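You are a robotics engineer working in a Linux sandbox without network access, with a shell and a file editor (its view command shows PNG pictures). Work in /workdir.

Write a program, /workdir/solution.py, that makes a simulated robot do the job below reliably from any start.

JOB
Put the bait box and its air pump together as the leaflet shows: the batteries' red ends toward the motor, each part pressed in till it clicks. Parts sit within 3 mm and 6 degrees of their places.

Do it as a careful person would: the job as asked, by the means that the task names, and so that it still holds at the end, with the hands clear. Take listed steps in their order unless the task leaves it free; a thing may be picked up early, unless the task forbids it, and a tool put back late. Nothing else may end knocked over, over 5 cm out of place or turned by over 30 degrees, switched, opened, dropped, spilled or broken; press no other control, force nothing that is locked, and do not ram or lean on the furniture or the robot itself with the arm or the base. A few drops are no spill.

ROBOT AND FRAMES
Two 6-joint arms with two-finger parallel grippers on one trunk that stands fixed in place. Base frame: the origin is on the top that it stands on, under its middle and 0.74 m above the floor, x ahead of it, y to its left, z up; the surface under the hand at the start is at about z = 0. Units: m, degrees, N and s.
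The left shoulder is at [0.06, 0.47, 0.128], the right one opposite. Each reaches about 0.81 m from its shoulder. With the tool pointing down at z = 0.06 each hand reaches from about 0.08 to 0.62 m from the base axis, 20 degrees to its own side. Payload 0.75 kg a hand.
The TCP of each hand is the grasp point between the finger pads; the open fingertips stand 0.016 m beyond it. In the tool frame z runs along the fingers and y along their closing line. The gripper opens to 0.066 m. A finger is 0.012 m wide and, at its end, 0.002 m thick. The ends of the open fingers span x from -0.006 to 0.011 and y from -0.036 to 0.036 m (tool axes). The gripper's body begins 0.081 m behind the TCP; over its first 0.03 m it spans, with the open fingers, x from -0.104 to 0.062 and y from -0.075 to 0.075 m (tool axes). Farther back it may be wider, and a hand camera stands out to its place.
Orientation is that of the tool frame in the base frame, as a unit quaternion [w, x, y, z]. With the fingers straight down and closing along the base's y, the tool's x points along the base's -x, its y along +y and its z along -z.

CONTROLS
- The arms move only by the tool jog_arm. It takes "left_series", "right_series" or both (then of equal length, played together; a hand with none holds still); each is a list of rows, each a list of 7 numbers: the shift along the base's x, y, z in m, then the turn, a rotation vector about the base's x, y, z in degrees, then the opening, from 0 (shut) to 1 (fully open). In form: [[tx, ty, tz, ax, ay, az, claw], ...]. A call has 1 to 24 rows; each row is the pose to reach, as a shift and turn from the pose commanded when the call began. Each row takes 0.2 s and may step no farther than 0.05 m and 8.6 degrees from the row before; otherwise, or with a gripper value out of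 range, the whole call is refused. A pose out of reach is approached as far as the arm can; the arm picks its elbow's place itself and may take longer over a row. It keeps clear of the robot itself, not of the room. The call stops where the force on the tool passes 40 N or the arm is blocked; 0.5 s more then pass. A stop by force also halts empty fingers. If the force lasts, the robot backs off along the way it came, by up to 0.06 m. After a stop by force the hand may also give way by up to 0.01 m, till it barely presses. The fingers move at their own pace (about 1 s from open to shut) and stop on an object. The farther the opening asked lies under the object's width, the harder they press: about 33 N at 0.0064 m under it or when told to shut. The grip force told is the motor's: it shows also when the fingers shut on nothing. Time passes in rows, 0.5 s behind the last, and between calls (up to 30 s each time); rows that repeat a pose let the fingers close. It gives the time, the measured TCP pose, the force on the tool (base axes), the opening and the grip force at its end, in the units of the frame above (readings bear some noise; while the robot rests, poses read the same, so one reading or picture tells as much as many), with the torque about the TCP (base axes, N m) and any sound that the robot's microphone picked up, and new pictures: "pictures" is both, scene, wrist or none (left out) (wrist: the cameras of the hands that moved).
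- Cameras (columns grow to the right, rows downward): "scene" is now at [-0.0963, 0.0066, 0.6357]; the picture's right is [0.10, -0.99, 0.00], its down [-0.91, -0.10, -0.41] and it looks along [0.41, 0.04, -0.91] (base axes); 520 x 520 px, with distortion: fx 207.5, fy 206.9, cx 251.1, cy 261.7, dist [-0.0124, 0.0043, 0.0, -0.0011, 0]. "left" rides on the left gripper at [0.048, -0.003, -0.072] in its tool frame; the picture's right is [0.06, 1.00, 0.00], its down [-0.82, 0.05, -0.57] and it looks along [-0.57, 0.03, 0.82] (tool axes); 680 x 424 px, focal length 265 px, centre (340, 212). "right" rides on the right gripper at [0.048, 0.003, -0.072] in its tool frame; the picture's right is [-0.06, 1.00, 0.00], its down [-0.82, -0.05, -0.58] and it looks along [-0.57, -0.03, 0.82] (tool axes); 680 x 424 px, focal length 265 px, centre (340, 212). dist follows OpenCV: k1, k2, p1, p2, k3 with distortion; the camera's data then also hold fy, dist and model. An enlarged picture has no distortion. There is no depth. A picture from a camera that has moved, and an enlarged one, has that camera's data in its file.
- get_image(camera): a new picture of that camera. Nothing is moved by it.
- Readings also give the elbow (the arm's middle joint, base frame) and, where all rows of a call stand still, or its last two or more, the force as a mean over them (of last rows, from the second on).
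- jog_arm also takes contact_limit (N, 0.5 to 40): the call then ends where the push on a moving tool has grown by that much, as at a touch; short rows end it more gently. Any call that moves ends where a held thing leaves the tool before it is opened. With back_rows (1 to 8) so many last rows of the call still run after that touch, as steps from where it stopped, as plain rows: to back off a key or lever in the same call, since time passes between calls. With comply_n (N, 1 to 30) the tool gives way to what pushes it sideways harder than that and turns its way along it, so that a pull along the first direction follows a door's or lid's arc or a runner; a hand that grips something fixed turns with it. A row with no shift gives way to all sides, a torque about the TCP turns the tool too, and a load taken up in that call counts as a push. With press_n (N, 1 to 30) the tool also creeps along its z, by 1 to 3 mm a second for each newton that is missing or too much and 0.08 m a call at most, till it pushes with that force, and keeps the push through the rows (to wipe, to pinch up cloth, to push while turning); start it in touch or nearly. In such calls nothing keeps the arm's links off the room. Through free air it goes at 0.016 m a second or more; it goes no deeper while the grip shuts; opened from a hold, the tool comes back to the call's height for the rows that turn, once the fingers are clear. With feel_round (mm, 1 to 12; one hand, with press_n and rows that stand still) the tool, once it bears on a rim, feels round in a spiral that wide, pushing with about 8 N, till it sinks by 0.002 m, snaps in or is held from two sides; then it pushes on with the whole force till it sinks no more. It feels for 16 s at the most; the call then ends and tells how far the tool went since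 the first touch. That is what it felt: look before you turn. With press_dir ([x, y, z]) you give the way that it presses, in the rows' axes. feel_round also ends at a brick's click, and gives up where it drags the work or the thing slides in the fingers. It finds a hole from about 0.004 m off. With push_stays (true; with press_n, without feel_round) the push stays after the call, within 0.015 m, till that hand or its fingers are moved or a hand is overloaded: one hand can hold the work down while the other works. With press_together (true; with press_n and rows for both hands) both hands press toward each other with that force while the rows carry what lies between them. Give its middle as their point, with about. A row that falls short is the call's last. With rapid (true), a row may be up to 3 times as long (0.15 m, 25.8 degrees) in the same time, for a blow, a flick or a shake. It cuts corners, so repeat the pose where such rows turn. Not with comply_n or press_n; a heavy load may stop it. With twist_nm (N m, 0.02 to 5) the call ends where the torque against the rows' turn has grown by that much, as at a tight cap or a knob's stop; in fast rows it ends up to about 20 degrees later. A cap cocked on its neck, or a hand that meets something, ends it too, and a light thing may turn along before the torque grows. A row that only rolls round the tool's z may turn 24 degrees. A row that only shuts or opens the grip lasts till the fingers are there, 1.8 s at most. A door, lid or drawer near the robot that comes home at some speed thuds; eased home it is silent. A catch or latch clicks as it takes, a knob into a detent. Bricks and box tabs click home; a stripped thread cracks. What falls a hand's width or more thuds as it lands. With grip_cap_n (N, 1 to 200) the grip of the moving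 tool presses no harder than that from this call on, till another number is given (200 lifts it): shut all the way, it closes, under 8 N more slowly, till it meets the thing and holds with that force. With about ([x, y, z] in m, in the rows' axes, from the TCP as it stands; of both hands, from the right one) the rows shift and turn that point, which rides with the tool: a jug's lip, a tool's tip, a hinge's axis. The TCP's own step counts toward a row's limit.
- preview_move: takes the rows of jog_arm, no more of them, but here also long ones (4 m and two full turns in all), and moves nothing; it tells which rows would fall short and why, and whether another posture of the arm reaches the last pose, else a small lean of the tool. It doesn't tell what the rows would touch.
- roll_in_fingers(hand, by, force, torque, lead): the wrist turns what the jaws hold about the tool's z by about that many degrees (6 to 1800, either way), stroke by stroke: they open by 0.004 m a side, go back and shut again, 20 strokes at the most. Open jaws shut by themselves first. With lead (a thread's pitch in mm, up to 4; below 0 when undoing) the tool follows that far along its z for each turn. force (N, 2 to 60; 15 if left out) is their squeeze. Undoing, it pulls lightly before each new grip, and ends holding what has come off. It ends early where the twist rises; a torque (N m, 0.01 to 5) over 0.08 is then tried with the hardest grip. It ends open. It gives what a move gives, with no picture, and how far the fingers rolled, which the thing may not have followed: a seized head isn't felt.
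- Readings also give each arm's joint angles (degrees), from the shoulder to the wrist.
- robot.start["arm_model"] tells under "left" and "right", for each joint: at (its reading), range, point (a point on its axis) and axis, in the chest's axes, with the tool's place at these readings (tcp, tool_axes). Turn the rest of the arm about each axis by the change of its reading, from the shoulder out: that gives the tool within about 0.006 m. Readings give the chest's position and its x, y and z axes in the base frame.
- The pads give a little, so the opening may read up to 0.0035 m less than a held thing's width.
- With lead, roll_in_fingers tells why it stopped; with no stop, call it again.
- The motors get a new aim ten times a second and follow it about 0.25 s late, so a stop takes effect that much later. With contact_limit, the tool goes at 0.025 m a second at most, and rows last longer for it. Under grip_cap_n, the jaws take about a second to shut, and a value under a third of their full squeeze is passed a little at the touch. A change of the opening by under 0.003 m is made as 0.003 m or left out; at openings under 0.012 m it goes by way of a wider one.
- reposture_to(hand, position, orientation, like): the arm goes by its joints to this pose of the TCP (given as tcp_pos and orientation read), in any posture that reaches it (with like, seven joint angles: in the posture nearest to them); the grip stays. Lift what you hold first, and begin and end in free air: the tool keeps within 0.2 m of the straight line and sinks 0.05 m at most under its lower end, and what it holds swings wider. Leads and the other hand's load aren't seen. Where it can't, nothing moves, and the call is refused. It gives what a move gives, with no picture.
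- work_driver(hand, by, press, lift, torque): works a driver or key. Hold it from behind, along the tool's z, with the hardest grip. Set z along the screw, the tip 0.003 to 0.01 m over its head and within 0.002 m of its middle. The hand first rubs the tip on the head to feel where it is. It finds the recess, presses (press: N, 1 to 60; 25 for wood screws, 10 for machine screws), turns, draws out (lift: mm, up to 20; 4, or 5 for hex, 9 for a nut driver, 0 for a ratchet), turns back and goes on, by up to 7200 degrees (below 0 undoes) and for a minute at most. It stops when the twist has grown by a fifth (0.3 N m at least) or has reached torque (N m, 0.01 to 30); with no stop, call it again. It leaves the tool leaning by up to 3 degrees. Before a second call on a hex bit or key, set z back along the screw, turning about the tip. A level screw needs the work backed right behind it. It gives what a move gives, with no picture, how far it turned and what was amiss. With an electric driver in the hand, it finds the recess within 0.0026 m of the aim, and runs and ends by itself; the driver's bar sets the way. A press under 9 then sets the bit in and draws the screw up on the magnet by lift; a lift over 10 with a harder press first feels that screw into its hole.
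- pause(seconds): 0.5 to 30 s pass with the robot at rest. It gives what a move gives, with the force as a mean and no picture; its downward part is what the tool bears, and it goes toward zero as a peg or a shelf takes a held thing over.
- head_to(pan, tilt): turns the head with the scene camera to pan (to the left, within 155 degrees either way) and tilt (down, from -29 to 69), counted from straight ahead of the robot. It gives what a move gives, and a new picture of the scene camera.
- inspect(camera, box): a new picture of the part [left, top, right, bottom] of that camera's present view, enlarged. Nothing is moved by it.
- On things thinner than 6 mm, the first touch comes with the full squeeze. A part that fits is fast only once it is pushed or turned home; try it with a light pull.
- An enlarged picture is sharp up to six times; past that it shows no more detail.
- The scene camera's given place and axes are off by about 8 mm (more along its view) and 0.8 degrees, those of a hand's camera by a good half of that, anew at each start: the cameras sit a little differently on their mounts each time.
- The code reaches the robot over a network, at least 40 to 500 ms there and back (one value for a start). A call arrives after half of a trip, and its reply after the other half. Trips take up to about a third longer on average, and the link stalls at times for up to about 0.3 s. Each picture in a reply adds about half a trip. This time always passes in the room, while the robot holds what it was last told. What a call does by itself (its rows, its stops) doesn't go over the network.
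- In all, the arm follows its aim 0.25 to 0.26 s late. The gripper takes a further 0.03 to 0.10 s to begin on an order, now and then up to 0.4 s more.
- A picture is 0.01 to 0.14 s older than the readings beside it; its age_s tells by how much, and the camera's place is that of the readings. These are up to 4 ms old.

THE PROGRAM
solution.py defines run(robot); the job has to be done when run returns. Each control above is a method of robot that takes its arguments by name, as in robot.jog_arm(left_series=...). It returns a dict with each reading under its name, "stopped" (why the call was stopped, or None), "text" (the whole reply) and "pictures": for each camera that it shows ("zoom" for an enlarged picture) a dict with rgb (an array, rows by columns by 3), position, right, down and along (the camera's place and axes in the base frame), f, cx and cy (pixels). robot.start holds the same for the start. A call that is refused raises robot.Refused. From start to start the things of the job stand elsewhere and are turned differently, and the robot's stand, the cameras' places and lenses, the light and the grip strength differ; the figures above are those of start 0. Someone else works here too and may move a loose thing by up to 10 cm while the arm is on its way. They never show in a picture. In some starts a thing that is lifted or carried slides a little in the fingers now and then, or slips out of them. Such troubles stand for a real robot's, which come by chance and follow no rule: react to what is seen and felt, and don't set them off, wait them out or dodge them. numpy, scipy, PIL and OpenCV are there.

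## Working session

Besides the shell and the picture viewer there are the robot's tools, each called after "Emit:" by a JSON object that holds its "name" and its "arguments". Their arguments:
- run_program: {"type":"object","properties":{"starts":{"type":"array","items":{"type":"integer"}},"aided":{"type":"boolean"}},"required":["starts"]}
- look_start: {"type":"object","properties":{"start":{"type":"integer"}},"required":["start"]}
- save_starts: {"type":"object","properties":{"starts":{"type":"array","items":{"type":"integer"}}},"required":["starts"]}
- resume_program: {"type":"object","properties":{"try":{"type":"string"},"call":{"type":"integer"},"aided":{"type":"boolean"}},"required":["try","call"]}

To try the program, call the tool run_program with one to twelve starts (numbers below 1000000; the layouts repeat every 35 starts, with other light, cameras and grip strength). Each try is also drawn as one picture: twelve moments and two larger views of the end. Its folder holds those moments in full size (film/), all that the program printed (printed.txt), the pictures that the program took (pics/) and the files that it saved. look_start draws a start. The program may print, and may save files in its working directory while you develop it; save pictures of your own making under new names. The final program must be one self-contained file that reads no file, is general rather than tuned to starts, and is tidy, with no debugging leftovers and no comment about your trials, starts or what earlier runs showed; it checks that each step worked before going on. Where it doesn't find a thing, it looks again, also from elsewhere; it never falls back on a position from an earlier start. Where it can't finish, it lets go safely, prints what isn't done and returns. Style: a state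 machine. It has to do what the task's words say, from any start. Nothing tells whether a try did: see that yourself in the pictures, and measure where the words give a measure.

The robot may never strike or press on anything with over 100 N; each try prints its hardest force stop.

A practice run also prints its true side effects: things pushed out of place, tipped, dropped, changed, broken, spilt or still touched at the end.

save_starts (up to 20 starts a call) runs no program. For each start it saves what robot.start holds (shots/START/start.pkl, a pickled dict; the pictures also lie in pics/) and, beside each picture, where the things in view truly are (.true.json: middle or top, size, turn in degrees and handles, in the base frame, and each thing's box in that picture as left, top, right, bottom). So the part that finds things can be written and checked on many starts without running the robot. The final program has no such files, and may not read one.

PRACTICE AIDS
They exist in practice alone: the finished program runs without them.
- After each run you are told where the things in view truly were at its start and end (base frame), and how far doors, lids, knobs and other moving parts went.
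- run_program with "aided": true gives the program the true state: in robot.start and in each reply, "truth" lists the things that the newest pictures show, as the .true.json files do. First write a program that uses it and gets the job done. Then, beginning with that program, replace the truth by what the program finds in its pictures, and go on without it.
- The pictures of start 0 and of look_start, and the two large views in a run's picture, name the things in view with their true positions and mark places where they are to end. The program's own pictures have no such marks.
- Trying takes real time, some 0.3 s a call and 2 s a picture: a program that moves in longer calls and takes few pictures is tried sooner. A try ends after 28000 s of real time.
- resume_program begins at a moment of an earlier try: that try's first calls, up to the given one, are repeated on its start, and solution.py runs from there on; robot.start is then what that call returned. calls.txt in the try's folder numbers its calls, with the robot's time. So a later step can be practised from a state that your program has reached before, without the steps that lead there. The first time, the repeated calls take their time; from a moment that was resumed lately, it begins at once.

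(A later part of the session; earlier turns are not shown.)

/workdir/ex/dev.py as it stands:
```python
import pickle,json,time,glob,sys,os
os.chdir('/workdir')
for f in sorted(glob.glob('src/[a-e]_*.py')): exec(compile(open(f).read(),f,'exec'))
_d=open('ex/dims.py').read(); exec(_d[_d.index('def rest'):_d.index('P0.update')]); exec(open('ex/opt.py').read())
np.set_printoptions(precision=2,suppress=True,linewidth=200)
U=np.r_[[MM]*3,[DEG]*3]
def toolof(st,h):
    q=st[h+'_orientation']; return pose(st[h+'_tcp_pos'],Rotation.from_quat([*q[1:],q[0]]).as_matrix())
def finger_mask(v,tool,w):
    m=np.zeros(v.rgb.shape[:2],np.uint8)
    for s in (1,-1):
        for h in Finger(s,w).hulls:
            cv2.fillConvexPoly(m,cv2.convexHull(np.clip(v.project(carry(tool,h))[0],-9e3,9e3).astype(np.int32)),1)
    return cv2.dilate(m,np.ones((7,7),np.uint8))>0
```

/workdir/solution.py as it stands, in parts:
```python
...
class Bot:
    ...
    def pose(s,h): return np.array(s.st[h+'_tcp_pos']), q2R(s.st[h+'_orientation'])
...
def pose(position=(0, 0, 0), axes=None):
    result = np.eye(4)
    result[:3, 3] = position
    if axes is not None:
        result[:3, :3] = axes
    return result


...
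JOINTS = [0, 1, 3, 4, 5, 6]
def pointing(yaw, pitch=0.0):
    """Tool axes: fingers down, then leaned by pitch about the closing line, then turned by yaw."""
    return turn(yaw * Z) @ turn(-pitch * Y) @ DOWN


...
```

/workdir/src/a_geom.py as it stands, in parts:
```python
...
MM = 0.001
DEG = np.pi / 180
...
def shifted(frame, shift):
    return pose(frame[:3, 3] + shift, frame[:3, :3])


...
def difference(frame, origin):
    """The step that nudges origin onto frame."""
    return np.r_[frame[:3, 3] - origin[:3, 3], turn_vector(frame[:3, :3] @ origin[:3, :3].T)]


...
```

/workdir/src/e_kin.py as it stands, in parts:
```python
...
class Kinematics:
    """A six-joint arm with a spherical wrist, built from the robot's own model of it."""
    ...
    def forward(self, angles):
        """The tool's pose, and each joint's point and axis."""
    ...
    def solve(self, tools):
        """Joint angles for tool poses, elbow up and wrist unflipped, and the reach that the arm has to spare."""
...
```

View /workdir/v/a.png

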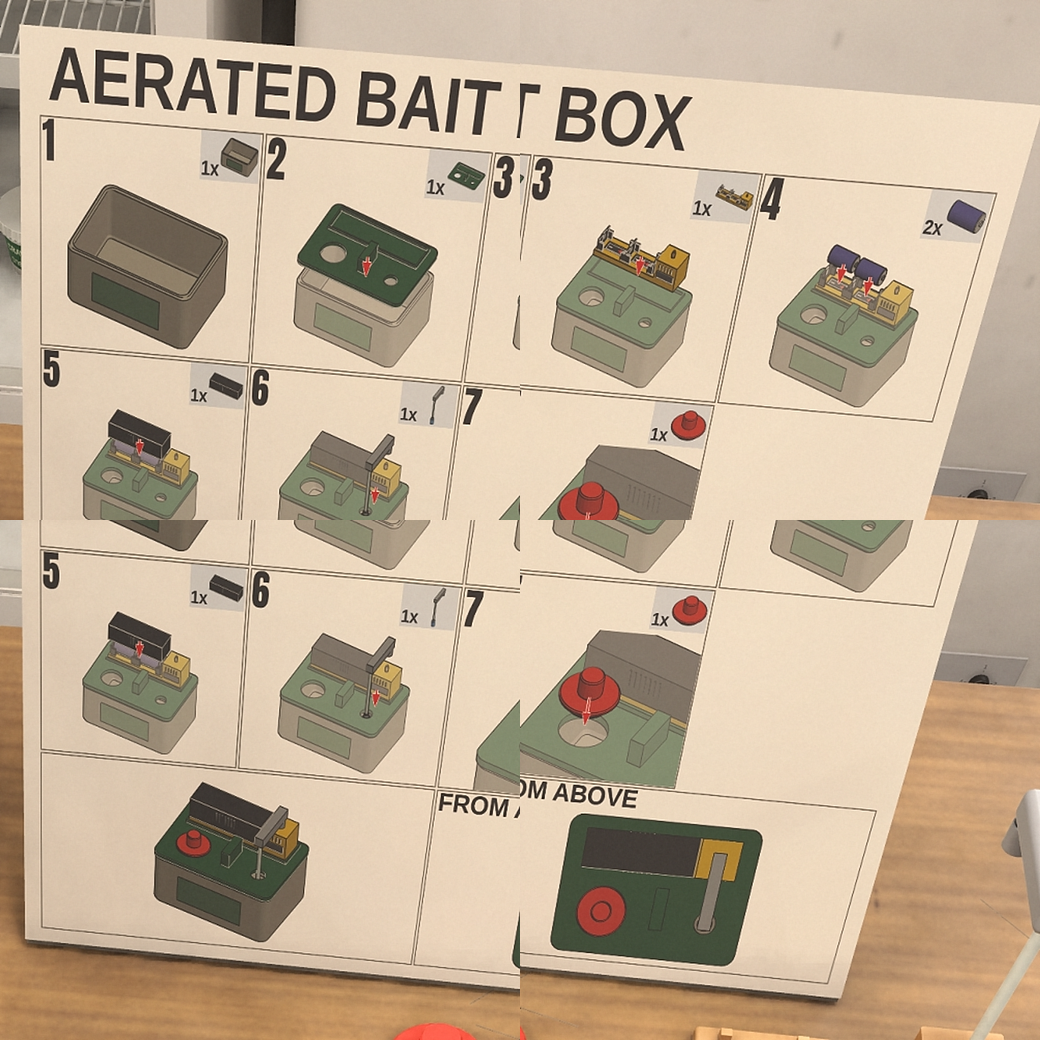

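```bash
cd /workdir && ls -la /tmp/kin.pkl && cat > ex/t7.py <<'EOF'
exec(open('/workdir/ex/dev.py').read())
out=pickle.load(open('/tmp/kin.pkl','rb'))
for s in out:
    st=pickle.load(open(f'shots/{s}/start.pkl','rb'))
    for h in ('left','right'):
        K=Kinematics(st['arm_model'][h],np.array(st['chest position']))
        D=[o for o in out[s] if o['h']==h and o['share']>.7 and '_' not in o['f'].split('/')[-1] and max(o['sd'][:3])<1.5*MM]
        def rows(o,mode):
            F,P,A=K.forward(o['q']); t=o['F'][:3,3]
            J=np.vstack([np.cross(A,t-P).T,A.T])
            cols=[J]; sig=[2*DEG]*6
            if 'g' in mode:
                # gravity torque of a hand mass + link masses
                hand=t-0.12*F[:3,2]; tq=np.zeros(6)
                for m,c,upto in ((0.9,hand,6),(0.7,(P[2]+P[4])/2,3),(0.9,(P[1]+P[2])/2,2)):
                    tq[:upto]+=(np.cross(c-P[:upto],-9.8*m*Z)*A[:upto]).sum(1)
                cols.append(J[:,1:5]*tq[1:5]); sig+=[1*DEG]*4
            if 'm' in mode:
                R=F[:3,:3]; M=np.zeros((6,6)); M[:3,:3]=R; M[3:,3:]=R; cols.append(M); sig+=[.7*MM]*3+[.4*DEG]*3
            if 'b' in mode:
                M=np.eye(6); M[:3,3:]=np.cross(np.eye(3),t-K.shoulder*[1,1,0]).T; cols.append(M); sig+=[2*MM]*3+[.5*DEG]*3
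            return np.hstack(cols),np.array(sig)
        for mode in ('','m','gm','mb','gmb'):
            A=[];b=[];W=[]
            for o in D:
                a,sig=rows(o,mode); w=1/np.hypot(o['sd'],np.r_[[.3*MM]*3,[.1*DEG]*3]); A.append(a);b.append(difference(o['true'],o['F']));W.append(w)
            A=np.vstack(A);b=np.concatenate(b);W=np.concatenate(W)
            x=np.linalg.solve((A*W[:,None]).T@(A*W[:,None])+np.diag(1/sig**2),(A*W[:,None]).T@(b*W))
            res=(b-A@x).reshape(-1,6)/U
            print(s,h,len(D),'%-4s'%mode,'rms',np.sqrt((res**2).mean(0)),'q',x[:6]/DEG, (x[6:10]/DEG if 'g' in mode else ''))
EOF
python3 ex/t7.py
```

```text
-rw-r--r-- 1 agent agent 127443 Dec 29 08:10 /tmp/kin.pkl
0 left 22      rms [1.82 0.62 0.95 0.29 0.31 0.12] q [ 1.1  -0.35  0.77 -1.02 -2.01 -0.86] 
0 left 22 m    rms [1.52 0.73 0.83 0.24 0.24 0.09] q [ 0.97 -0.25  0.65 -0.93 -1.81 -0.9 ] 
0 left 22 gm   rms [1.37 0.69 0.63 0.29 0.21 0.11] q [ 0.99 -0.54  0.36 -0.94 -1.87 -0.88] [ 0.04  0.11  0.34 -0.56]
0 left 22 mb   rms [0.42 0.3  0.43 0.17 0.14 0.04] q [ 0.21 -0.21  0.2  -0.81 -1.58 -1.62] 
0 left 22 gmb  rms [0.44 0.34 0.4  0.13 0.12 0.05] q [ 0.2  -0.2  -0.27 -0.82 -1.57 -1.64] [-0.01  0.1  -0.62 -0.56]
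0 right 21      rms [0.44 1.5  0.97 0.23 0.14 0.07] q [ 0.11  0.94 -0.91 -2.65  2.46 -4.81] 
0 right 21 m    rms [0.67 1.1  0.92 0.22 0.14 0.07] q [ 0.19  0.92 -0.89 -2.61  2.51 -4.57] 
0 right 21 gm   rms [0.66 0.82 0.44 0.21 0.19 0.06] q [ 0.21  1.54 -2.97 -2.91  2.27 -4.47] [-0.09  0.57 -1.35  0.64]
0 right 21 mb   rms [0.29 0.54 0.41 0.17 0.12 0.07] q [ 0.56 -0.21  0.25 -2.37  2.19 -4.23] 
0 right 21 gmb  rms [0.42 0.45 0.34 0.13 0.12 0.06] q [ 0.46  0.22 -0.89 -2.6   2.03 -4.31] [-0.07  0.21 -1.17 -0.1 ]
13 left 22      rms [1.48 1.25 1.1  0.43 0.27 0.18] q [-1.04  0.27  0.04  0.9   2.2  -1.63] 
13 left 22 m    rms [1.52 1.26 1.   0.21 0.24 0.15] q [-1.14  0.36 -0.19  1.13  2.43 -1.67] 
13 left 22 gm   rms [1.44 1.24 0.81 0.19 0.22 0.14] q [-1.14  0.49 -2.16  1.15  2.36 -1.68] [-0.01  0.55 -1.17 -0.54]
13 left 22 mb   rms [0.71 0.52 0.5  0.22 0.16 0.13] q [-0.56  0.35  0.14  1.61  2.4  -1.11] 
13 left 22 gmb  rms [0.71 0.55 0.42 0.14 0.16 0.13] q [-0.59  0.5  -0.68  1.63  2.43 -1.14] [-0.04  0.16 -0.98 -0.8 ]
13 right 22      rms [1.95 1.38 2.11 0.48 0.31 0.14] q [ 3.31  1.14 -0.88 -8.35 -0.48  2.27] 
13 right 22 m    rms [1.69 1.34 1.86 0.43 0.3  0.15] q [ 3.16  0.99 -0.86 -8.19 -0.45  2.07] 
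13 right 22 gm   rms [1.84 0.86 0.94 0.36 0.34 0.14] q [ 3.22  1.61 -6.09 -8.33 -0.45  2.15] [-0.08  1.41 -1.19 -0.68]
13 right 22 mb   rms [0.5  0.59 0.6  0.23 0.14 0.09] q [ 2.29  0.03  0.38 -7.57 -0.49  1.44] 
13 right 22 gmb  rms [0.51 0.58 0.5  0.2  0.15 0.09] q [ 2.29 -0.03 -1.19 -7.65 -0.53  1.43] [-0.02  0.38 -0.68 -0.81]
20 left 22      rms [3.3  1.51 0.99 0.34 0.45 0.18] q [-1.46  0.81 -0.98  0.55  3.33 -0.4 ] 
20 left 22 m    rms [2.69 1.77 0.97 0.38 0.38 0.12] q [-1.4   0.8  -0.4   0.54  2.6  -0.33] 
20 left 22 gm   rms [2.33 1.36 0.56 0.27 0.35 0.12] q [-1.5   1.91 -1.73  0.69  2.89 -0.45] [-0.14  0.26  0.56 -0.24]
20 left 22 mb   rms [0.9  1.26 0.37 0.2  0.21 0.08] q [-0.13  0.22  0.03  0.83  2.89  0.87] 
20 left 22 gmb  rms [0.83 1.07 0.4  0.2  0.21 0.09] q [-0.19  0.58 -0.45  0.82  2.9   0.79] [-0.05  0.06 -0.18  0.33]
20 right 22      rms [0.94 1.43 1.24 0.34 0.23 0.2 ] q [ 0.08  0.44 -0.33 -1.73  0.94 -3.4 ] 
20 right 22 m    rms [0.91 1.42 1.07 0.3  0.17 0.12] q [ 0.14  0.33 -0.08 -1.98  0.75 -3.22] 
20 right 22 gm   rms [0.89 1.31 0.65 0.3  0.24 0.12] q [ 0.09  0.83 -1.6  -1.91  0.9  -3.28] [-0.07  0.35  0.04  0.03]
20 right 22 mb   rms [0.59 0.87 0.46 0.18 0.11 0.08] q [ 0.5  -0.96 -0.05 -2.09  1.28 -2.86] 
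20 right 22 gmb  rms [0.58 0.9  0.43 0.15 0.1  0.08] q [ 0.46 -0.76 -0.15 -2.05  1.31 -2.9 ] [-0.03  0.   -0.07 -0.29]
```

```bash
cd /workdir && python3 - <<'EOF'
import cv2,numpy as np
ims=[cv2.imread(f'shots/{s}/pics/000_scene.png')[60:370,60:460] for s in range(20)]
M=np.vstack([np.hstack(ims[i*4:i*4+4]) for i in range(5)]); cv2.imwrite('v/a.png',M)
EOF
```

```text
(no output)
```

View /workdir/v/a.png

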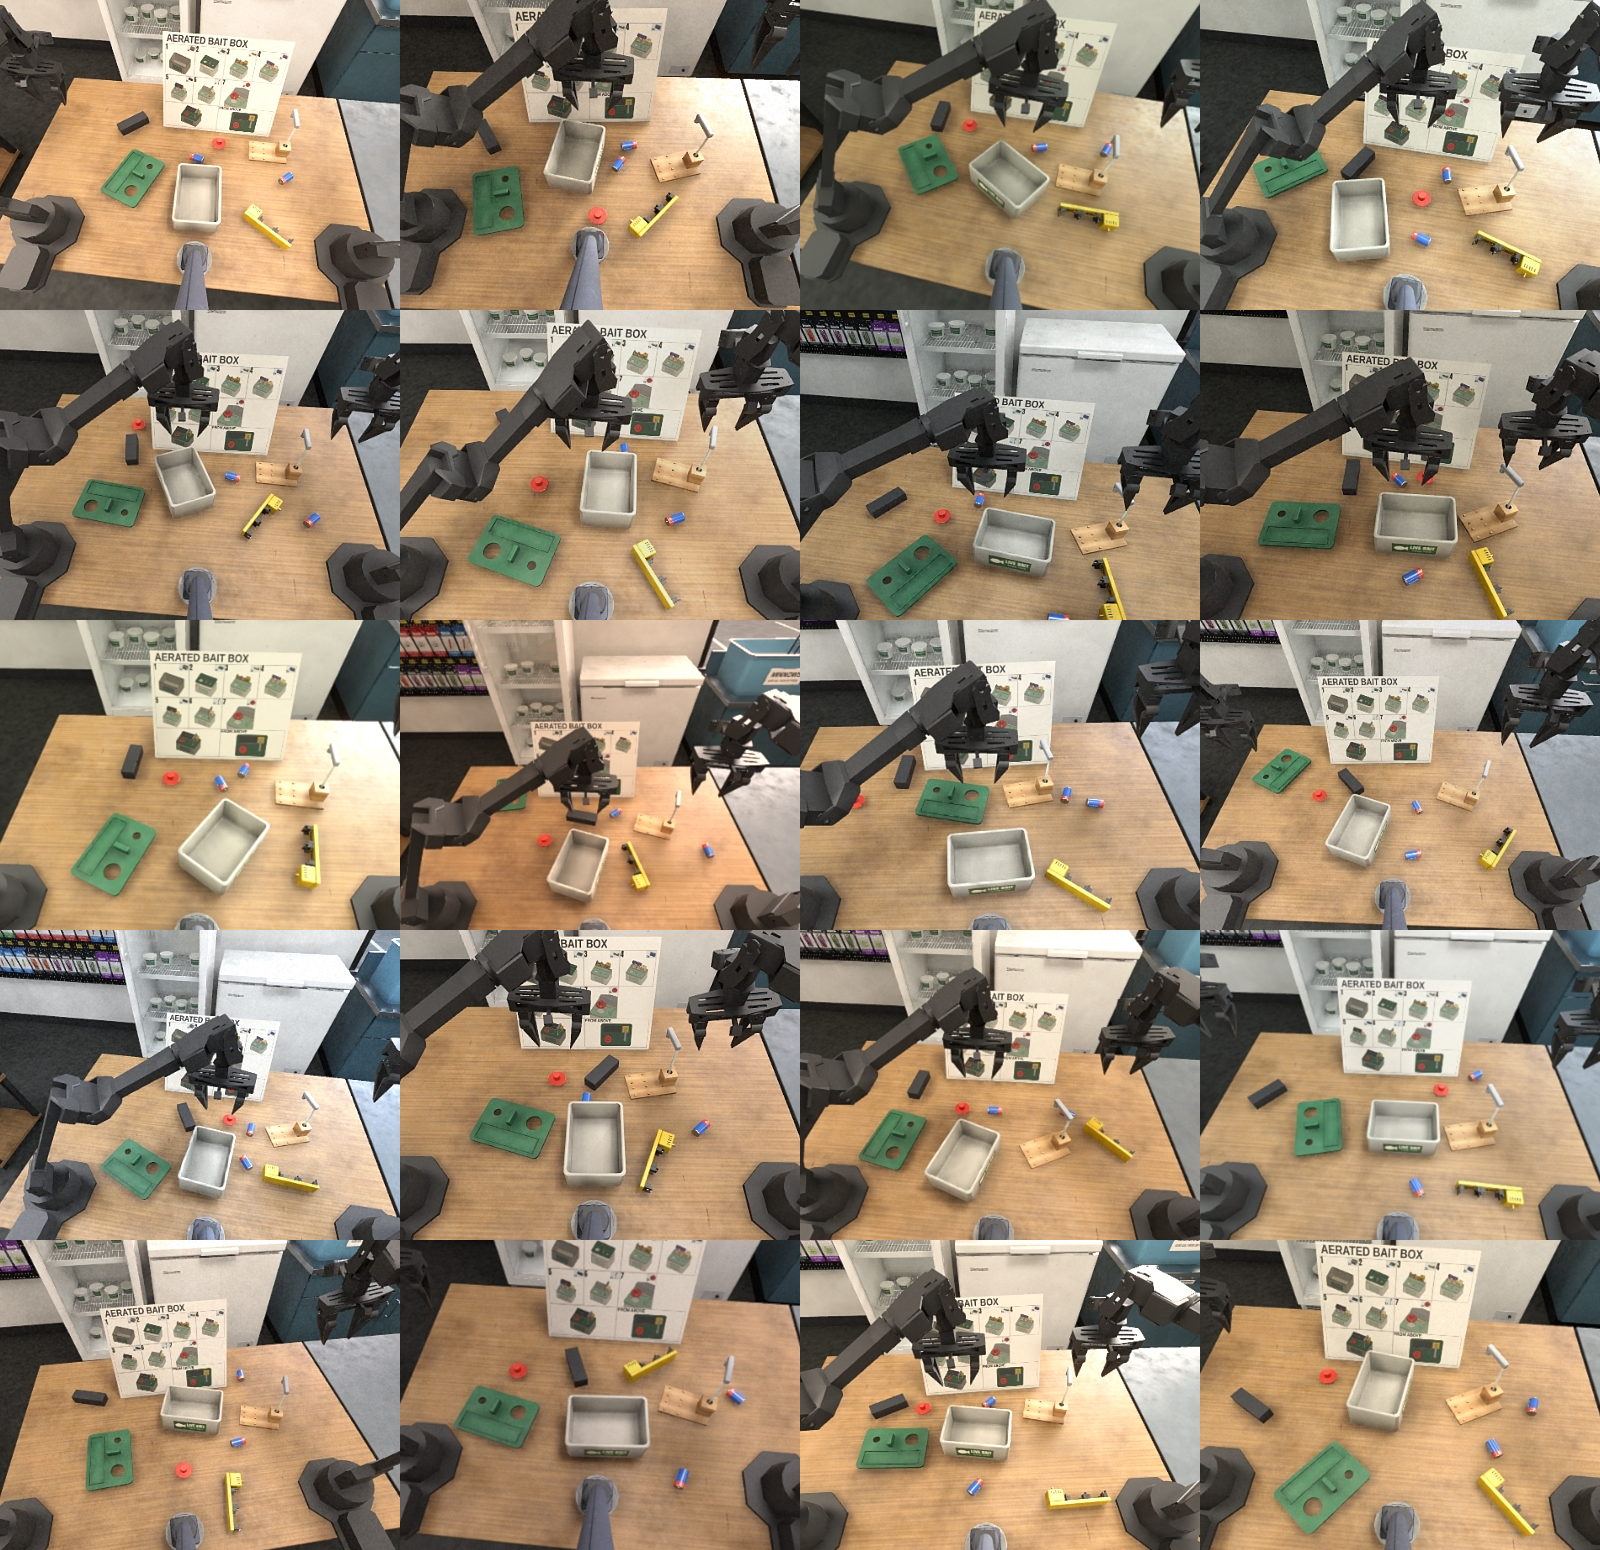

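```bash
cd /workdir && cat > mk.sh <<'EOF'
#!/bin/bash
# usage: mk.sh [extra files]  -> solution.py from src plus extras
cat src/*.py "$@" > solution.py && python3 -c "import ast;ast.parse(open('solution.py').read())" && wc -l solution.py
EOF
chmod +x mk.sh; cat > ex/e5.py <<'EOF'

import pickle
def run(robot):
    st=dict(robot.start); log=[]; rng=np.random.default_rng(0)
    def tool(h):
        q=st[h+'_orientation']; return pose(st[h+'_tcp_pos'],Rotation.from_quat([*q[1:],q[0]]).as_matrix())
    for h in ('left','right'):
        K=Kinematics(st['arm_model'][h],np.array(st['chest position'])); s=1 if h=='left' else -1
        cmd=tool(h); home=K.solve(cmd)[0]
        def go(qs,tag):
            nonlocal cmd
            rows=[]; q0=K.solve(cmd)[0]
            for q in qs:
                n=int(max(1,np.ceil(np.abs(q-q0).max()/(3.5*DEG))))
                rows+=[K.forward(q0+(q-q0)*(i+1)/n)[0] for i in range(n)]; q0=q
            for i in range(0,len(rows),24):
                part=rows[i:i+24]
                r=robot.jog_arm(**{h+'_series':[[*map(float,difference(f,cmd)/np.r_[1,1,1,DEG,DEG,DEG]),1.0] for f in part]}); st.update(r); cmd=part[-1]
            log.append(dict(h=h,tag=tag,cmd=cmd,qc=qs[-1],tool=tool(h),qr=np.radians(st[h+'_joint angles'])[JOINTS],F=np.r_[st[h+'_force'],st[h+'_ft_torque']],t=st['clock'],stop=st['stopped']))
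        for k,(p,yaw,pitch) in enumerate([((.25,.3*s,.24),-30*s,0),((.22,.02*s,.18),-70*s,0),((.3,.05*s,.2),-20*s,30)]):
            q=K.solve(pose(p,pointing(yaw*DEG,pitch*DEG)))[0]
            go([q],'big')
            for d in [*range(1,9),*range(7,-9,-1),*range(-7,1)]: go([q+d*.15*DEG],'stair%d'%k)
            for i in range(4):
                go([q+rng.normal(size=6)*2*DEG],'rand'); go([q-1.2*DEG,q],'rep%d'%k)
            for i in range(3):
                go([q+rng.normal(size=6)*2*DEG],'rand'); go([q+a*DEG*(-1)**j for j,a in enumerate(np.linspace(1.2,.1,11)) for _ in (0,1)]+[q],'dither%d'%k)
        go([K.solve(pose((.25,.3*s,.26),pointing(0)))[0]],'big'); go([home],'big')
    pickle.dump(log,open('log.pkl','wb')); print(r['text'])
EOF
./mk.sh ex/e5.py
```

```text
569 solution.py
```

Emit:
{"name": "run_program", "arguments": {"starts": [0,13]}}

```text
start 0: the program crashed; ended at 362 s after 287 calls; force stops 0; side effects: none; picture: runs/008_start0/film.png
truly, at the start (base frame, m): bait box middle [0.191, 0.009, 0.043], turned -178.0 degrees; bait box lid middle [0.264, 0.24, 0.019], turned -22.0 degrees; air pump middle [0.132, -0.223, 0.02], turned 55.0 degrees; battery middle [0.365, 0.028, 0.013], turned 72.0 degrees; battery middle [0.313, -0.291, 0.013], turned 130.0 degrees; battery cover middle [0.503, 0.295, 0.017], turned -48.0 degrees; air pipe middle [0.464, -0.286, 0.077], turned -91.0 degrees; hatch plug middle [0.448, -0.051, 0.015], turned 121.0 degrees; parts stand middle [0.43, -0.235, 0.025], turned -91.0 degrees
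truly, at the end (base frame, m): bait box middle [0.191, 0.009, 0.043], turned -178.0 degrees; bait box lid middle [0.264, 0.24, 0.019], turned -22.0 degrees; air pump middle [0.132, -0.223, 0.02], turned 55.0 degrees; battery middle [0.365, 0.028, 0.013], turned 72.0 degrees; battery middle [0.313, -0.291, 0.013], turned 130.0 degrees; battery cover middle [0.503, 0.295, 0.017], turned -48.0 degrees; air pipe middle [0.464, -0.286, 0.077], turned -91.0 degrees; hatch plug middle [0.448, -0.051, 0.015], turned 121.0 degrees; parts stand middle [0.43, -0.235, 0.025], turned -91.0 degrees
Traceback (most recent call last):
  File "solution.py", line 569, in run
    pickle.dump(log,open('log.pkl','wb')); print(r['text'])
                                                 ^
NameError: name 'r' is not defined

start 13: the program crashed; ended at 391 s after 287 calls; force stops 0; side effects: none; picture: runs/008_start13/film.png
truly, at the start (base frame, m): bait box middle [0.193, 0.001, 0.043], turned 0.0 degrees; bait box lid middle [0.254, 0.228, 0.019], turned 74.0 degrees; air pump middle [0.152, -0.161, 0.02], turned -21.0 degrees; battery middle [0.257, -0.288, 0.013], turned -48.0 degrees; battery middle [0.338, 0.029, 0.013], turned 175.0 degrees; battery cover middle [0.445, -0.017, 0.017], turned 141.0 degrees; air pipe middle [0.455, -0.206, 0.077], turned -79.0 degrees; hatch plug middle [0.425, 0.12, 0.015], turned 111.0 degrees; parts stand middle [0.411, -0.163, 0.025], turned -79.0 degrees; bait box leaflet middle [0.649, 0.04, 0.133], turned -90.0 degrees
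truly, at the end (base frame, m): bait box middle [0.193, 0.001, 0.043], turned 0.0 degrees; bait box lid middle [0.254, 0.228, 0.019], turned 74.0 degrees; air pump middle [0.152, -0.161, 0.02], turned -21.0 degrees; battery middle [0.257, -0.288, 0.013], turned -48.0 degrees; battery middle [0.338, 0.029, 0.013], turned 175.0 degrees; battery cover middle [0.445, -0.017, 0.017], turned 141.0 degrees; air pipe middle [0.455, -0.206, 0.077], turned -79.0 degrees; hatch plug middle [0.425, 0.12, 0.015], turned 111.0 degrees; parts stand middle [0.411, -0.163, 0.025], turned -79.0 degrees; bait box leaflet middle [0.649, 0.04, 0.133], turned -90.0 degrees
Traceback (most recent call last):
  File "solution.py", line 569, in run
    pickle.dump(log,open('log.pkl','wb')); print(r['text'])
                                                 ^
NameError: name 'r' is not defined
```

```bash
cd /workdir && cat > ex/t8.py <<'EOF'
exec(open('/workdir/ex/dev.py').read())
for s in (0,13):
    st=pickle.load(open(f'shots/{s}/start.pkl','rb')); log=pickle.load(open(f'runs/008_start{s}/log.pkl','rb'))
    for h in ('left','right'):
        K=Kinematics(st['arm_model'][h],np.array(st['chest position']))
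        L=[l for l in log if l['h']==h]
        for l in L: l['q']=K.solve(l['tool'])[0]
        if s==0 and h=='left':
            for l in L:
                if l['tag']=='stair1':
                    F,P,A=K.forward(l['q']); J=np.vstack([np.cross(A,F[:3,3]-P).T,A.T]); q0=[m for m in L if m['tag']=='stair1'][-1]['qc']
                    print('%.2f'%((l['qc']-q0)[0]/DEG),(l['q']-q0)/DEG,J.T@l['F'],'%.2f'%l['t'])
        for k in range(3):
            S=[l for l in L if l['tag']=='stair%d'%k]; up=(S[7]['q']-S[7]['qc'])/DEG; dn=(S[23]['q']-S[23]['qc'])/DEG
            print(s,h,k,'d',(dn-up)/2,'mid',(dn+up)/2)
            for tag in ('rep','dither'):
                E=np.array([difference(l['tool'],l['cmd'])/U for l in L if l['tag']==tag+str(k)]); print('    ',tag,E.mean(0),'range',np.ptp(E,axis=0))
EOF
python3 ex/t8.py
```

```text
0.15 [ 0.05  0.16  0.55 -0.01 -0.14  0.16] [-0.13  1.63  4.21 -0.13  2.57  0.  ] 61.20
0.30 [0.09 0.2  0.45 0.03 0.17 0.2 ] [ 0.01  0.17  1.64 -0.1   1.16 -0.04] 62.00
0.45 [0.29 0.24 0.48 0.1  0.2  0.49] [-0.32 -1.3  -0.5  -0.24  0.1   0.02] 62.90
0.60 [0.32 0.37 0.57 0.46 0.29 0.52] [-0.12 -1.64 -1.16 -0.14 -0.23 -0.03] 63.70
0.75 [0.46 0.3  0.98 0.5  0.19 0.66] [-0.5  -1.72 -1.75 -0.28 -0.48 -0.04] 64.50
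0.90 [0.52 0.49 1.02 0.84 0.43 0.72] [ 0.13 -0.71 -0.11 -0.04  0.15 -0.01] 65.40
1.05 [0.86 0.63 1.15 0.88 0.56 1.22] [-0.71 -1.11 -0.68 -0.3  -0.05 -0.02] 66.20
1.20 [0.85 0.85 1.26 1.22 0.7  1.14] [ 0.14 -1.68 -1.53  0.03 -0.4  -0.01] 67.10
1.05 [0.9  0.96 1.4  1.07 0.84 1.1 ] [ 0.26  0.26  1.79  0.18  1.42 -0.  ] 68.00
0.90 [0.89 0.97 1.4  0.87 0.55 0.92] [ 0.06 -0.45 -1.    0.1  -0.42  0.  ] 68.90
0.75 [0.79 1.01 1.34 0.86 0.57 0.83] [-0.01  0.99  1.75  0.05  1.04 -0.03] 69.70
0.60 [0.56 0.98 1.37 0.87 0.42 0.6 ] [ 0.17  0.91  1.7   0.08  1.14 -0.03] 70.60
0.45 [0.51 1.   1.06 0.48 0.56 0.39] [-0.17  1.5   2.26  0.01  1.17 -0.  ] 71.40
0.30 [0.28 0.93 1.16 0.36 0.19 0.16] [0.19 1.68 1.37 0.04 0.4  0.03] 72.30
0.15 [0.18 0.98 1.04 0.23 0.07 0.13] [-0.18  1.33  0.99  0.05  0.3   0.03] 73.10
0.00 [ 0.07  0.95  0.84  0.04 -0.55  0.02] [-0.33  0.25 -2.66 -0.05 -2.25  0.03] 74.00
-0.15 [-0.15  0.89  0.36  0.02 -0.42 -0.2 ] [0.08 1.48 1.76 0.15 0.51 0.03] 74.80
-0.30 [-0.21  0.89  0.25 -0.23 -0.27 -0.26] [-0.35  1.69  0.72 -0.05 -0.11  0.01] 75.70
-0.45 [-0.38  0.93  0.08 -0.27 -0.4  -0.43] [ 0.21  2.09  1.08  0.16 -0.06  0.02] 76.50
-0.60 [-0.6   0.9   0.   -0.47 -0.57 -0.81] [ 0.31  1.98  0.7   0.22 -0.32  0.02] 77.30
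-0.75 [-0.75  0.88 -0.5  -0.61 -0.65 -0.96] [ 0.49  2.27  1.09  0.32 -0.32  0.01] 78.20
-0.90 [-0.96  0.5  -0.42 -0.71 -1.12 -1.17] [ 0.02  2.11  0.64  0.09 -0.69  0.02] 79.00
-1.05 [-1.05  0.25 -0.53 -0.78 -1.27 -1.35] [ 0.67  0.3  -2.32  0.37 -2.03  0.03] 79.90
-1.20 [-1.25 -0.05 -0.69 -0.97 -1.51 -1.36] [ 0.26 -0.36 -3.47  0.17 -2.67 -0.01] 80.70
-1.05 [-1.26 -0.2  -0.5  -0.97 -1.54 -1.32] [ 0.05  1.25  1.01  0.09  0.   -0.  ] 81.60
-0.90 [-1.17 -0.29 -0.35 -0.91 -1.52 -1.22] [ 0.3  -1.02 -3.18  0.18 -2.16 -0.03] 82.40
-0.75 [-1.17 -0.23 -0.44 -0.69 -1.35 -1.13] [ 0.08 -0.91 -3.17 -0.07 -2.16  0.  ] 83.30
-0.60 [-1.06 -0.24 -0.29 -0.59 -1.15 -0.95] [-0.02 -0.85 -2.53 -0.15 -1.65 -0.04] 84.10
-0.45 [-0.81 -0.18 -0.19 -0.47 -1.11 -0.7 ] [ 0.39 -1.48 -2.74  0.05 -1.55 -0.03] 85.00
-0.30 [-0.5  -0.21 -0.12 -0.53 -0.84 -0.55] [ 0.02 -0.53  0.24 -0.08  0.34 -0.06] 85.80
-0.15 [-0.42 -0.2  -0.17 -0.15 -0.64 -0.31] [ 0.02 -0.57 -0.73 -0.06 -0.44  0.01] 86.70
0.00 [-0.26 -0.18  0.1  -0.08 -0.42 -0.15] [-0.26 -0.57 -0.26 -0.13 -0.11  0.01] 87.50
0 left 0 d [ 0.12  0.5   0.33  0.13  0.16 -0.16] mid [ 0.05  0.13 -0.25 -0.12  0.25  0.12]
     rep [ 2.67  0.12  3.86 -0.35 -0.88  0.07] range [2.5  1.3  1.3  0.22 0.25 0.22]
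     dither [ 1.11 -0.12  0.91  0.13 -0.11 -0.03] range [1.3  0.6  1.1  0.11 0.03 0.11]
0 left 1 d [ 0.15  0.75  0.22  0.11  0.09 -0.05] mid [-0.2   0.4   0.28  0.12 -0.4  -0.11]
     rep [ 2.41 -0.63 -5.56  0.32 -0.08 -0.04] range [1.5  3.1  6.   0.64 0.22 0.25]
     dither [ 1.55  0.72 -5.72  0.44  0.2   0.06] range [1.3  0.6  3.1  0.45 0.24 0.  ]
0 left 2 d [0.1  0.69 0.27 0.12 0.18 0.03] mid [ 0.14  0.59  0.41 -0.72 -0.08  0.3 ]
     rep [ 1.71 -0.3  -1.77  0.47 -0.69 -0.08] range [1.5  1.2  4.   0.42 0.3  0.11]
     dither [ 0.65  0.85 -6.3   1.12 -0.17  0.06] range [1.1  1.3  2.5  0.47 0.3  0.23]
0 right 0 d [ 0.08  0.51  0.34  0.12  0.26 -0.01] mid [ 0.43 -0.21  0.34 -0.28 -0.17  0.45]
     rep [ 0.39  0.42  2.31  0.51 -0.97 -0.16] range [0.6  0.7  1.7  0.22 0.39 0.36]
     dither [-2.1  -1.07 -2.1  -0.18  0.04 -0.06] range [0.4  1.2  0.8  0.3  0.2  0.22]
0 right 1 d [0.18 0.73 0.25 0.1  0.01 0.14] mid [ 0.02  0.34  1.14  0.12 -0.7   0.1 ]
     rep [ 0.41  1.09 -4.97  0.07 -0.14  0.06] range [3.1  2.2  7.4  0.86 0.43 0.41]
     dither [-1.29 -0.31 -7.97 -0.53  0.24  0.03] range [1.4  0.9  0.3  0.12 0.32 0.16]
0 right 2 d [0.11 0.62 0.24 0.13 0.26 0.13] mid [ 0.39  0.53  1.   -0.76 -0.44  0.76]
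     rep [ 0.71  0.7  -2.25 -0.16 -0.73  0.12] range [2.   2.5  5.   0.7  0.47 0.13]
     dither [-1.41 -0.98 -8.38 -0.78 -0.17 -0.03] range [0.3  0.7  7.4  0.59 0.15 0.4 ]
13 left 0 d [0.19 0.45 0.4  0.06 0.19 0.14] mid [-0.68 -0.3  -0.57  0.79  0.8  -0.45]
     rep [ 1.13  1.02  8.17 -0.95 -0.35  0.1 ] range [2.   1.5  0.5  0.19 0.39 0.25]
     dither [-1.17  0.31  4.86 -0.61  0.49  0.07] range [1.   0.1  1.4  0.08 0.14 0.11]
13 left 1 d [ 0.03  1.   -0.12  0.26  0.43  0.06] mid [-0.32  0.31  0.11  0.87  0.52 -0.15]
     rep [ 0.54  0.56 -1.71  0.03  0.76 -0.17] range [0.9  2.1  8.3  0.42 0.4  0.25]
     dither [-0.85  1.28 -3.74  0.61  1.16  0.01] range [0.7  1.5  0.9  0.35 0.16 0.25]
13 left 2 d [ 0.09  0.69  0.29  0.29  0.03 -0.07] mid [-0.05 -0.07  0.66  0.3  -0.26 -0.41]
     rep [ 0.47  0.39  1.95 -0.24 -0.22 -0.56] range [0.3  2.3  6.3  0.81 0.59 0.39]
     dither [-0.76  1.87 -2.75  0.4   0.34 -0.48] range [0.6  1.3  2.2  0.21 0.22 0.2 ]
13 right 0 d [0.1  0.44 0.25 0.12 0.26 0.07] mid [-0.32  0.1  -0.44  0.56  0.58 -0.34]
     rep [ 1.48  0.38  5.46  0.76 -0.44 -0.02] range [0.6  1.1  1.6  0.14 0.25 0.11]
     dither [-0.47 -0.68  1.27  0.19  0.45 -0.02] range [0.2  0.4  2.   0.17 0.19 0.33]
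13 right 1 d [ 0.04  0.65 -0.03  0.26 -0.    0.16] mid [-0.18  0.48  0.45  0.61 -0.07 -0.19]
     rep [ 1.68 -0.01 -3.29 -0.16  0.49  0.13] range [1.3  2.8  7.7  1.   0.42 0.16]
     dither [ 0.12 -0.43 -6.03 -0.73  0.93 -0.05] range [1.7  0.7  6.2  0.64 0.12 0.25]
13 right 2 d [0.17 0.57 0.24 0.11 0.17 0.12] mid [-0.08  0.33  0.35  0.19 -0.28 -0.38]
     rep [ 1.12  1.09 -0.67  0.02 -0.13  0.43] range [1.4  1.9  5.8  0.66 0.4  0.17]
     dither [-0.2  -1.63 -6.36 -0.77  0.44  0.18] range [0.7  2.4  4.6  0.3  0.12 0.2 ]
```

```bash
cd /workdir && cat > ex/e6.py <<'EOF'

np.set_printoptions(precision=2,suppress=True,linewidth=200)
def run(robot):
    st=dict(robot.start); U=np.r_[[MM]*3,[DEG]*3]
    def tool(h):
        q=st[h+'_orientation']; return pose(st[h+'_tcp_pos'],Rotation.from_quat([*q[1:],q[0]]).as_matrix())
    h='left';s=1
    K=Kinematics(st['arm_model'][h],np.array(st['chest position']))
    cmd=tool(h)
    def show(tag): print(tag,'%.1f'%st['clock'],st[h+'_joint angles'],difference(tool(h),ref)/U,st[h+'_force'],st[h+'_ft_torque'])
    def go(fs):
        nonlocal cmd
        for i in range(0,len(fs),24):
            part=fs[i:i+24]
            st.update(robot.jog_arm(**{h+'_series':[[*map(float,difference(f,cmd)/np.r_[1,1,1,DEG,DEG,DEG]),1.0] for f in part]})); cmd=part[-1]
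    ref=pose((.22,.02,.18),pointing(-70*DEG)); q0=K.solve(cmd)[0]; q=K.solve(ref)[0]
    go([K.forward(q0+(q-q0)*(i+1)/24)[0] for i in range(24)]); show('big')
    for i in range(4): st.update(robot.pause(seconds=.5)); show('  p')
    for d in ((0,0,-.005),(0,0,-.01),(0,0,-.015),(0,0,-.01),(0,0,-.005),(0,0,0),(0,0,.005),(0,0,.01)):
        go([shifted(ref,d)]); show(str(d[2]))
        for i in range(3): st.update(robot.pause(seconds=.5)); show('  p')
    go([cmd]*3); show('hold'); print(st['text'])
    st.update(robot.pause(seconds=5)); show('  p5')
    for i in range(3): st.update(robot.pause(seconds=.57)); show('  p')
EOF
./mk.sh ex/e6.py
```

```text
564 solution.py
```

Emit:
{"name": "run_program", "arguments": {"starts": [0]}}

```text
start 0: the program ran to its end; ended at 55 s after 42 calls; force stops 0; side effects: none; picture: runs/009_start0/film.png
truly, at the start (base frame, m): bait box middle [0.191, 0.009, 0.043], turned -178.0 degrees; bait box lid middle [0.264, 0.24, 0.019], turned -22.0 degrees; air pump middle [0.132, -0.223, 0.02], turned 55.0 degrees; battery middle [0.365, 0.028, 0.013], turned 72.0 degrees; battery middle [0.313, -0.291, 0.013], turned 130.0 degrees; battery cover middle [0.503, 0.295, 0.017], turned -48.0 degrees; air pipe middle [0.464, -0.286, 0.077], turned -91.0 degrees; hatch plug middle [0.448, -0.051, 0.015], turned 121.0 degrees; parts stand middle [0.43, -0.235, 0.025], turned -91.0 degrees
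truly, at the end (base frame, m): bait box middle [0.191, 0.009, 0.043], turned -178.0 degrees; bait box lid middle [0.264, 0.24, 0.019], turned -22.0 degrees; air pump middle [0.132, -0.223, 0.02], turned 55.0 degrees; battery middle [0.365, 0.028, 0.013], turned 72.0 degrees; battery middle [0.313, -0.291, 0.013], turned 130.0 degrees; battery cover middle [0.503, 0.295, 0.017], turned -48.0 degrees; air pipe middle [0.464, -0.286, 0.077], turned -91.0 degrees; hatch plug middle [0.448, -0.051, 0.015], turned 121.0 degrees; parts stand middle [0.43, -0.235, 0.025], turned -91.0 degrees; bait box leaflet middle [0.605, -0.036, 0.133], turned -91.0 degrees
[70.3, 24.4, 0.0, 65.3, 0.2, 90.9, 0.2] [ 0.    1.5  -1.1   0.42  0.4  -0.05] [-3.6, 8.0, -5.5] [-0.24, -0.13, 0.0]
  p 37.5 [70.3, 24.4, 0.0, 65.2, 0.2, 91.0, 0.2] [ 0.    1.4  -0.8   0.42  0.4  -0.05] [-2.9, 7.4, -4.9] [-0.27, -0.1, 0.02]
  p 38.6 [70.3, 24.4, 0.0, 65.2, 0.2, 91.0, 0.2] [ 0.1   1.3  -0.6   0.42  0.4  -0.05] [-2.7, 7.5, -3.6] [-0.22, -0.11, 0.03]
  p 39.8 [70.3, 24.4, 0.0, 65.1, 0.2, 91.0, 0.2] [ 0.2   1.2  -0.6   0.42  0.4  -0.05] [-1.9, 6.3, -3.6] [-0.21, -0.09, 0.0]
0.01 40.6 [70.3, 24.4, 0.0, 64.1, 0.2, 91.9, 0.2] [ 0.3   1.1   4.8   0.36  0.31 -0.05] [-4.1, 9.9, -4.5] [-0.24, -0.11, 0.01]
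  p 41.8 [70.3, 24.4, 0.0, 64.0, 0.2, 92.0, 0.2] [ 0.4   1.1   5.1   0.2   0.28 -0.05] [-3.1, 9.1, -5.2] [-0.21, -0.1, 0.0]
  p 42.9 [70.3, 24.4, 0.0, 64.0, 0.2, 92.0, 0.2] [ 0.4   1.    5.3   0.2   0.28 -0.05] [-3.0, 8.6, -5.2] [-0.2, -0.1, 0.0]
  p 44.0 [70.3, 24.4, 0.0, 63.9, 0.2, 92.0, 0.2] [ 0.3   0.6   5.6   0.2   0.28 -0.05] [-2.9, 7.2, -3.7] [-0.23, -0.08, 0.02]
hold 45.2 [70.3, 24.4, 0.0, 63.9, 0.2, 92.0, 0.2] [ 0.3   0.5   5.8   0.2   0.28 -0.05] [-3.3, 7.4, -3.9] [-0.23, -0.09, 0.0]
clock: 45.2
left_tcp_pos: [0.2203, 0.0205, 0.1858]
left_orientation: [-0.003, 0.574, 0.819, 0.0]
left_force: [-3.3, 7.4, -3.9]
left_mean force: [-2.88, 7.78, -3.54]
left_ft_torque: [-0.23, -0.09, 0.0]
left_grip_width: 0.0659
left_gripper_force: 0.1
left_joint angles: [70.3, 24.4, 0.0, 63.9, 0.2, 92.0, 0.2]
left_elbow: [0.1198, 0.302, 0.377]
right_tcp_pos: [0.2915, -0.4403, 0.3693]
right_orientation: [-0.007, -0.001, 1.0, 0.0]
right_force: [-0.3, -0.3, 0.0]
right_mean force: [0.09, -0.12, -0.25]
right_ft_torque: [0.04, -0.03, 0.02]
right_grip_width: 0.0659
right_gripper_force: 0.0
right_joint angles: [7.3, -17.0, 0.0, 79.9, 0.1, 117.9, 7.2]
right_elbow: [0.0301, -0.4742, 0.432]
left joints allow a turn about the tool's z of: [170.0, -170.0]
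chest position: [0.0, -0.0002, 0.128]
chest axes: [[1.0, 0.0, 0.0], [0.0, 1.0, 0.0], [0.0, 0.0, 1.0]]
head pan, tilt: [6.0, 65.7]
  p5 50.9 [70.3, 24.4, 0.0, 63.8, 0.2, 92.1, 0.2] [ 0.6   0.2   6.1   0.2   0.28 -0.05] [-1.4, 5.2, -2.0] [-0.16, -0.04, 0.0]
  p 52.1 [70.3, 24.5, 0.0, 63.7, 0.2, 92.1, 0.2] [ 0.6   0.2   6.2   0.2   0.28 -0.05] [-2.1, 4.8, -1.6] [-0.13, -0.05, 0.02]
  p 53.4 [70.2, 24.5, 0.0, 63.7, 0.2, 92.1, 0.2] [ 0.6   0.2   6.2   0.2   0.28 -0.05] [-1.8, 4.0, -3.1] [-0.1, -0.06, 0.0]
  p 54.6 [70.2, 24.5, 0.0, 63.7, 0.3, 92.1, 0.2] [ 0.6   0.1   6.3   0.2   0.28 -0.05] [-1.7, 3.4, -2.0] [-0.13, -0.05, 0.04]
```

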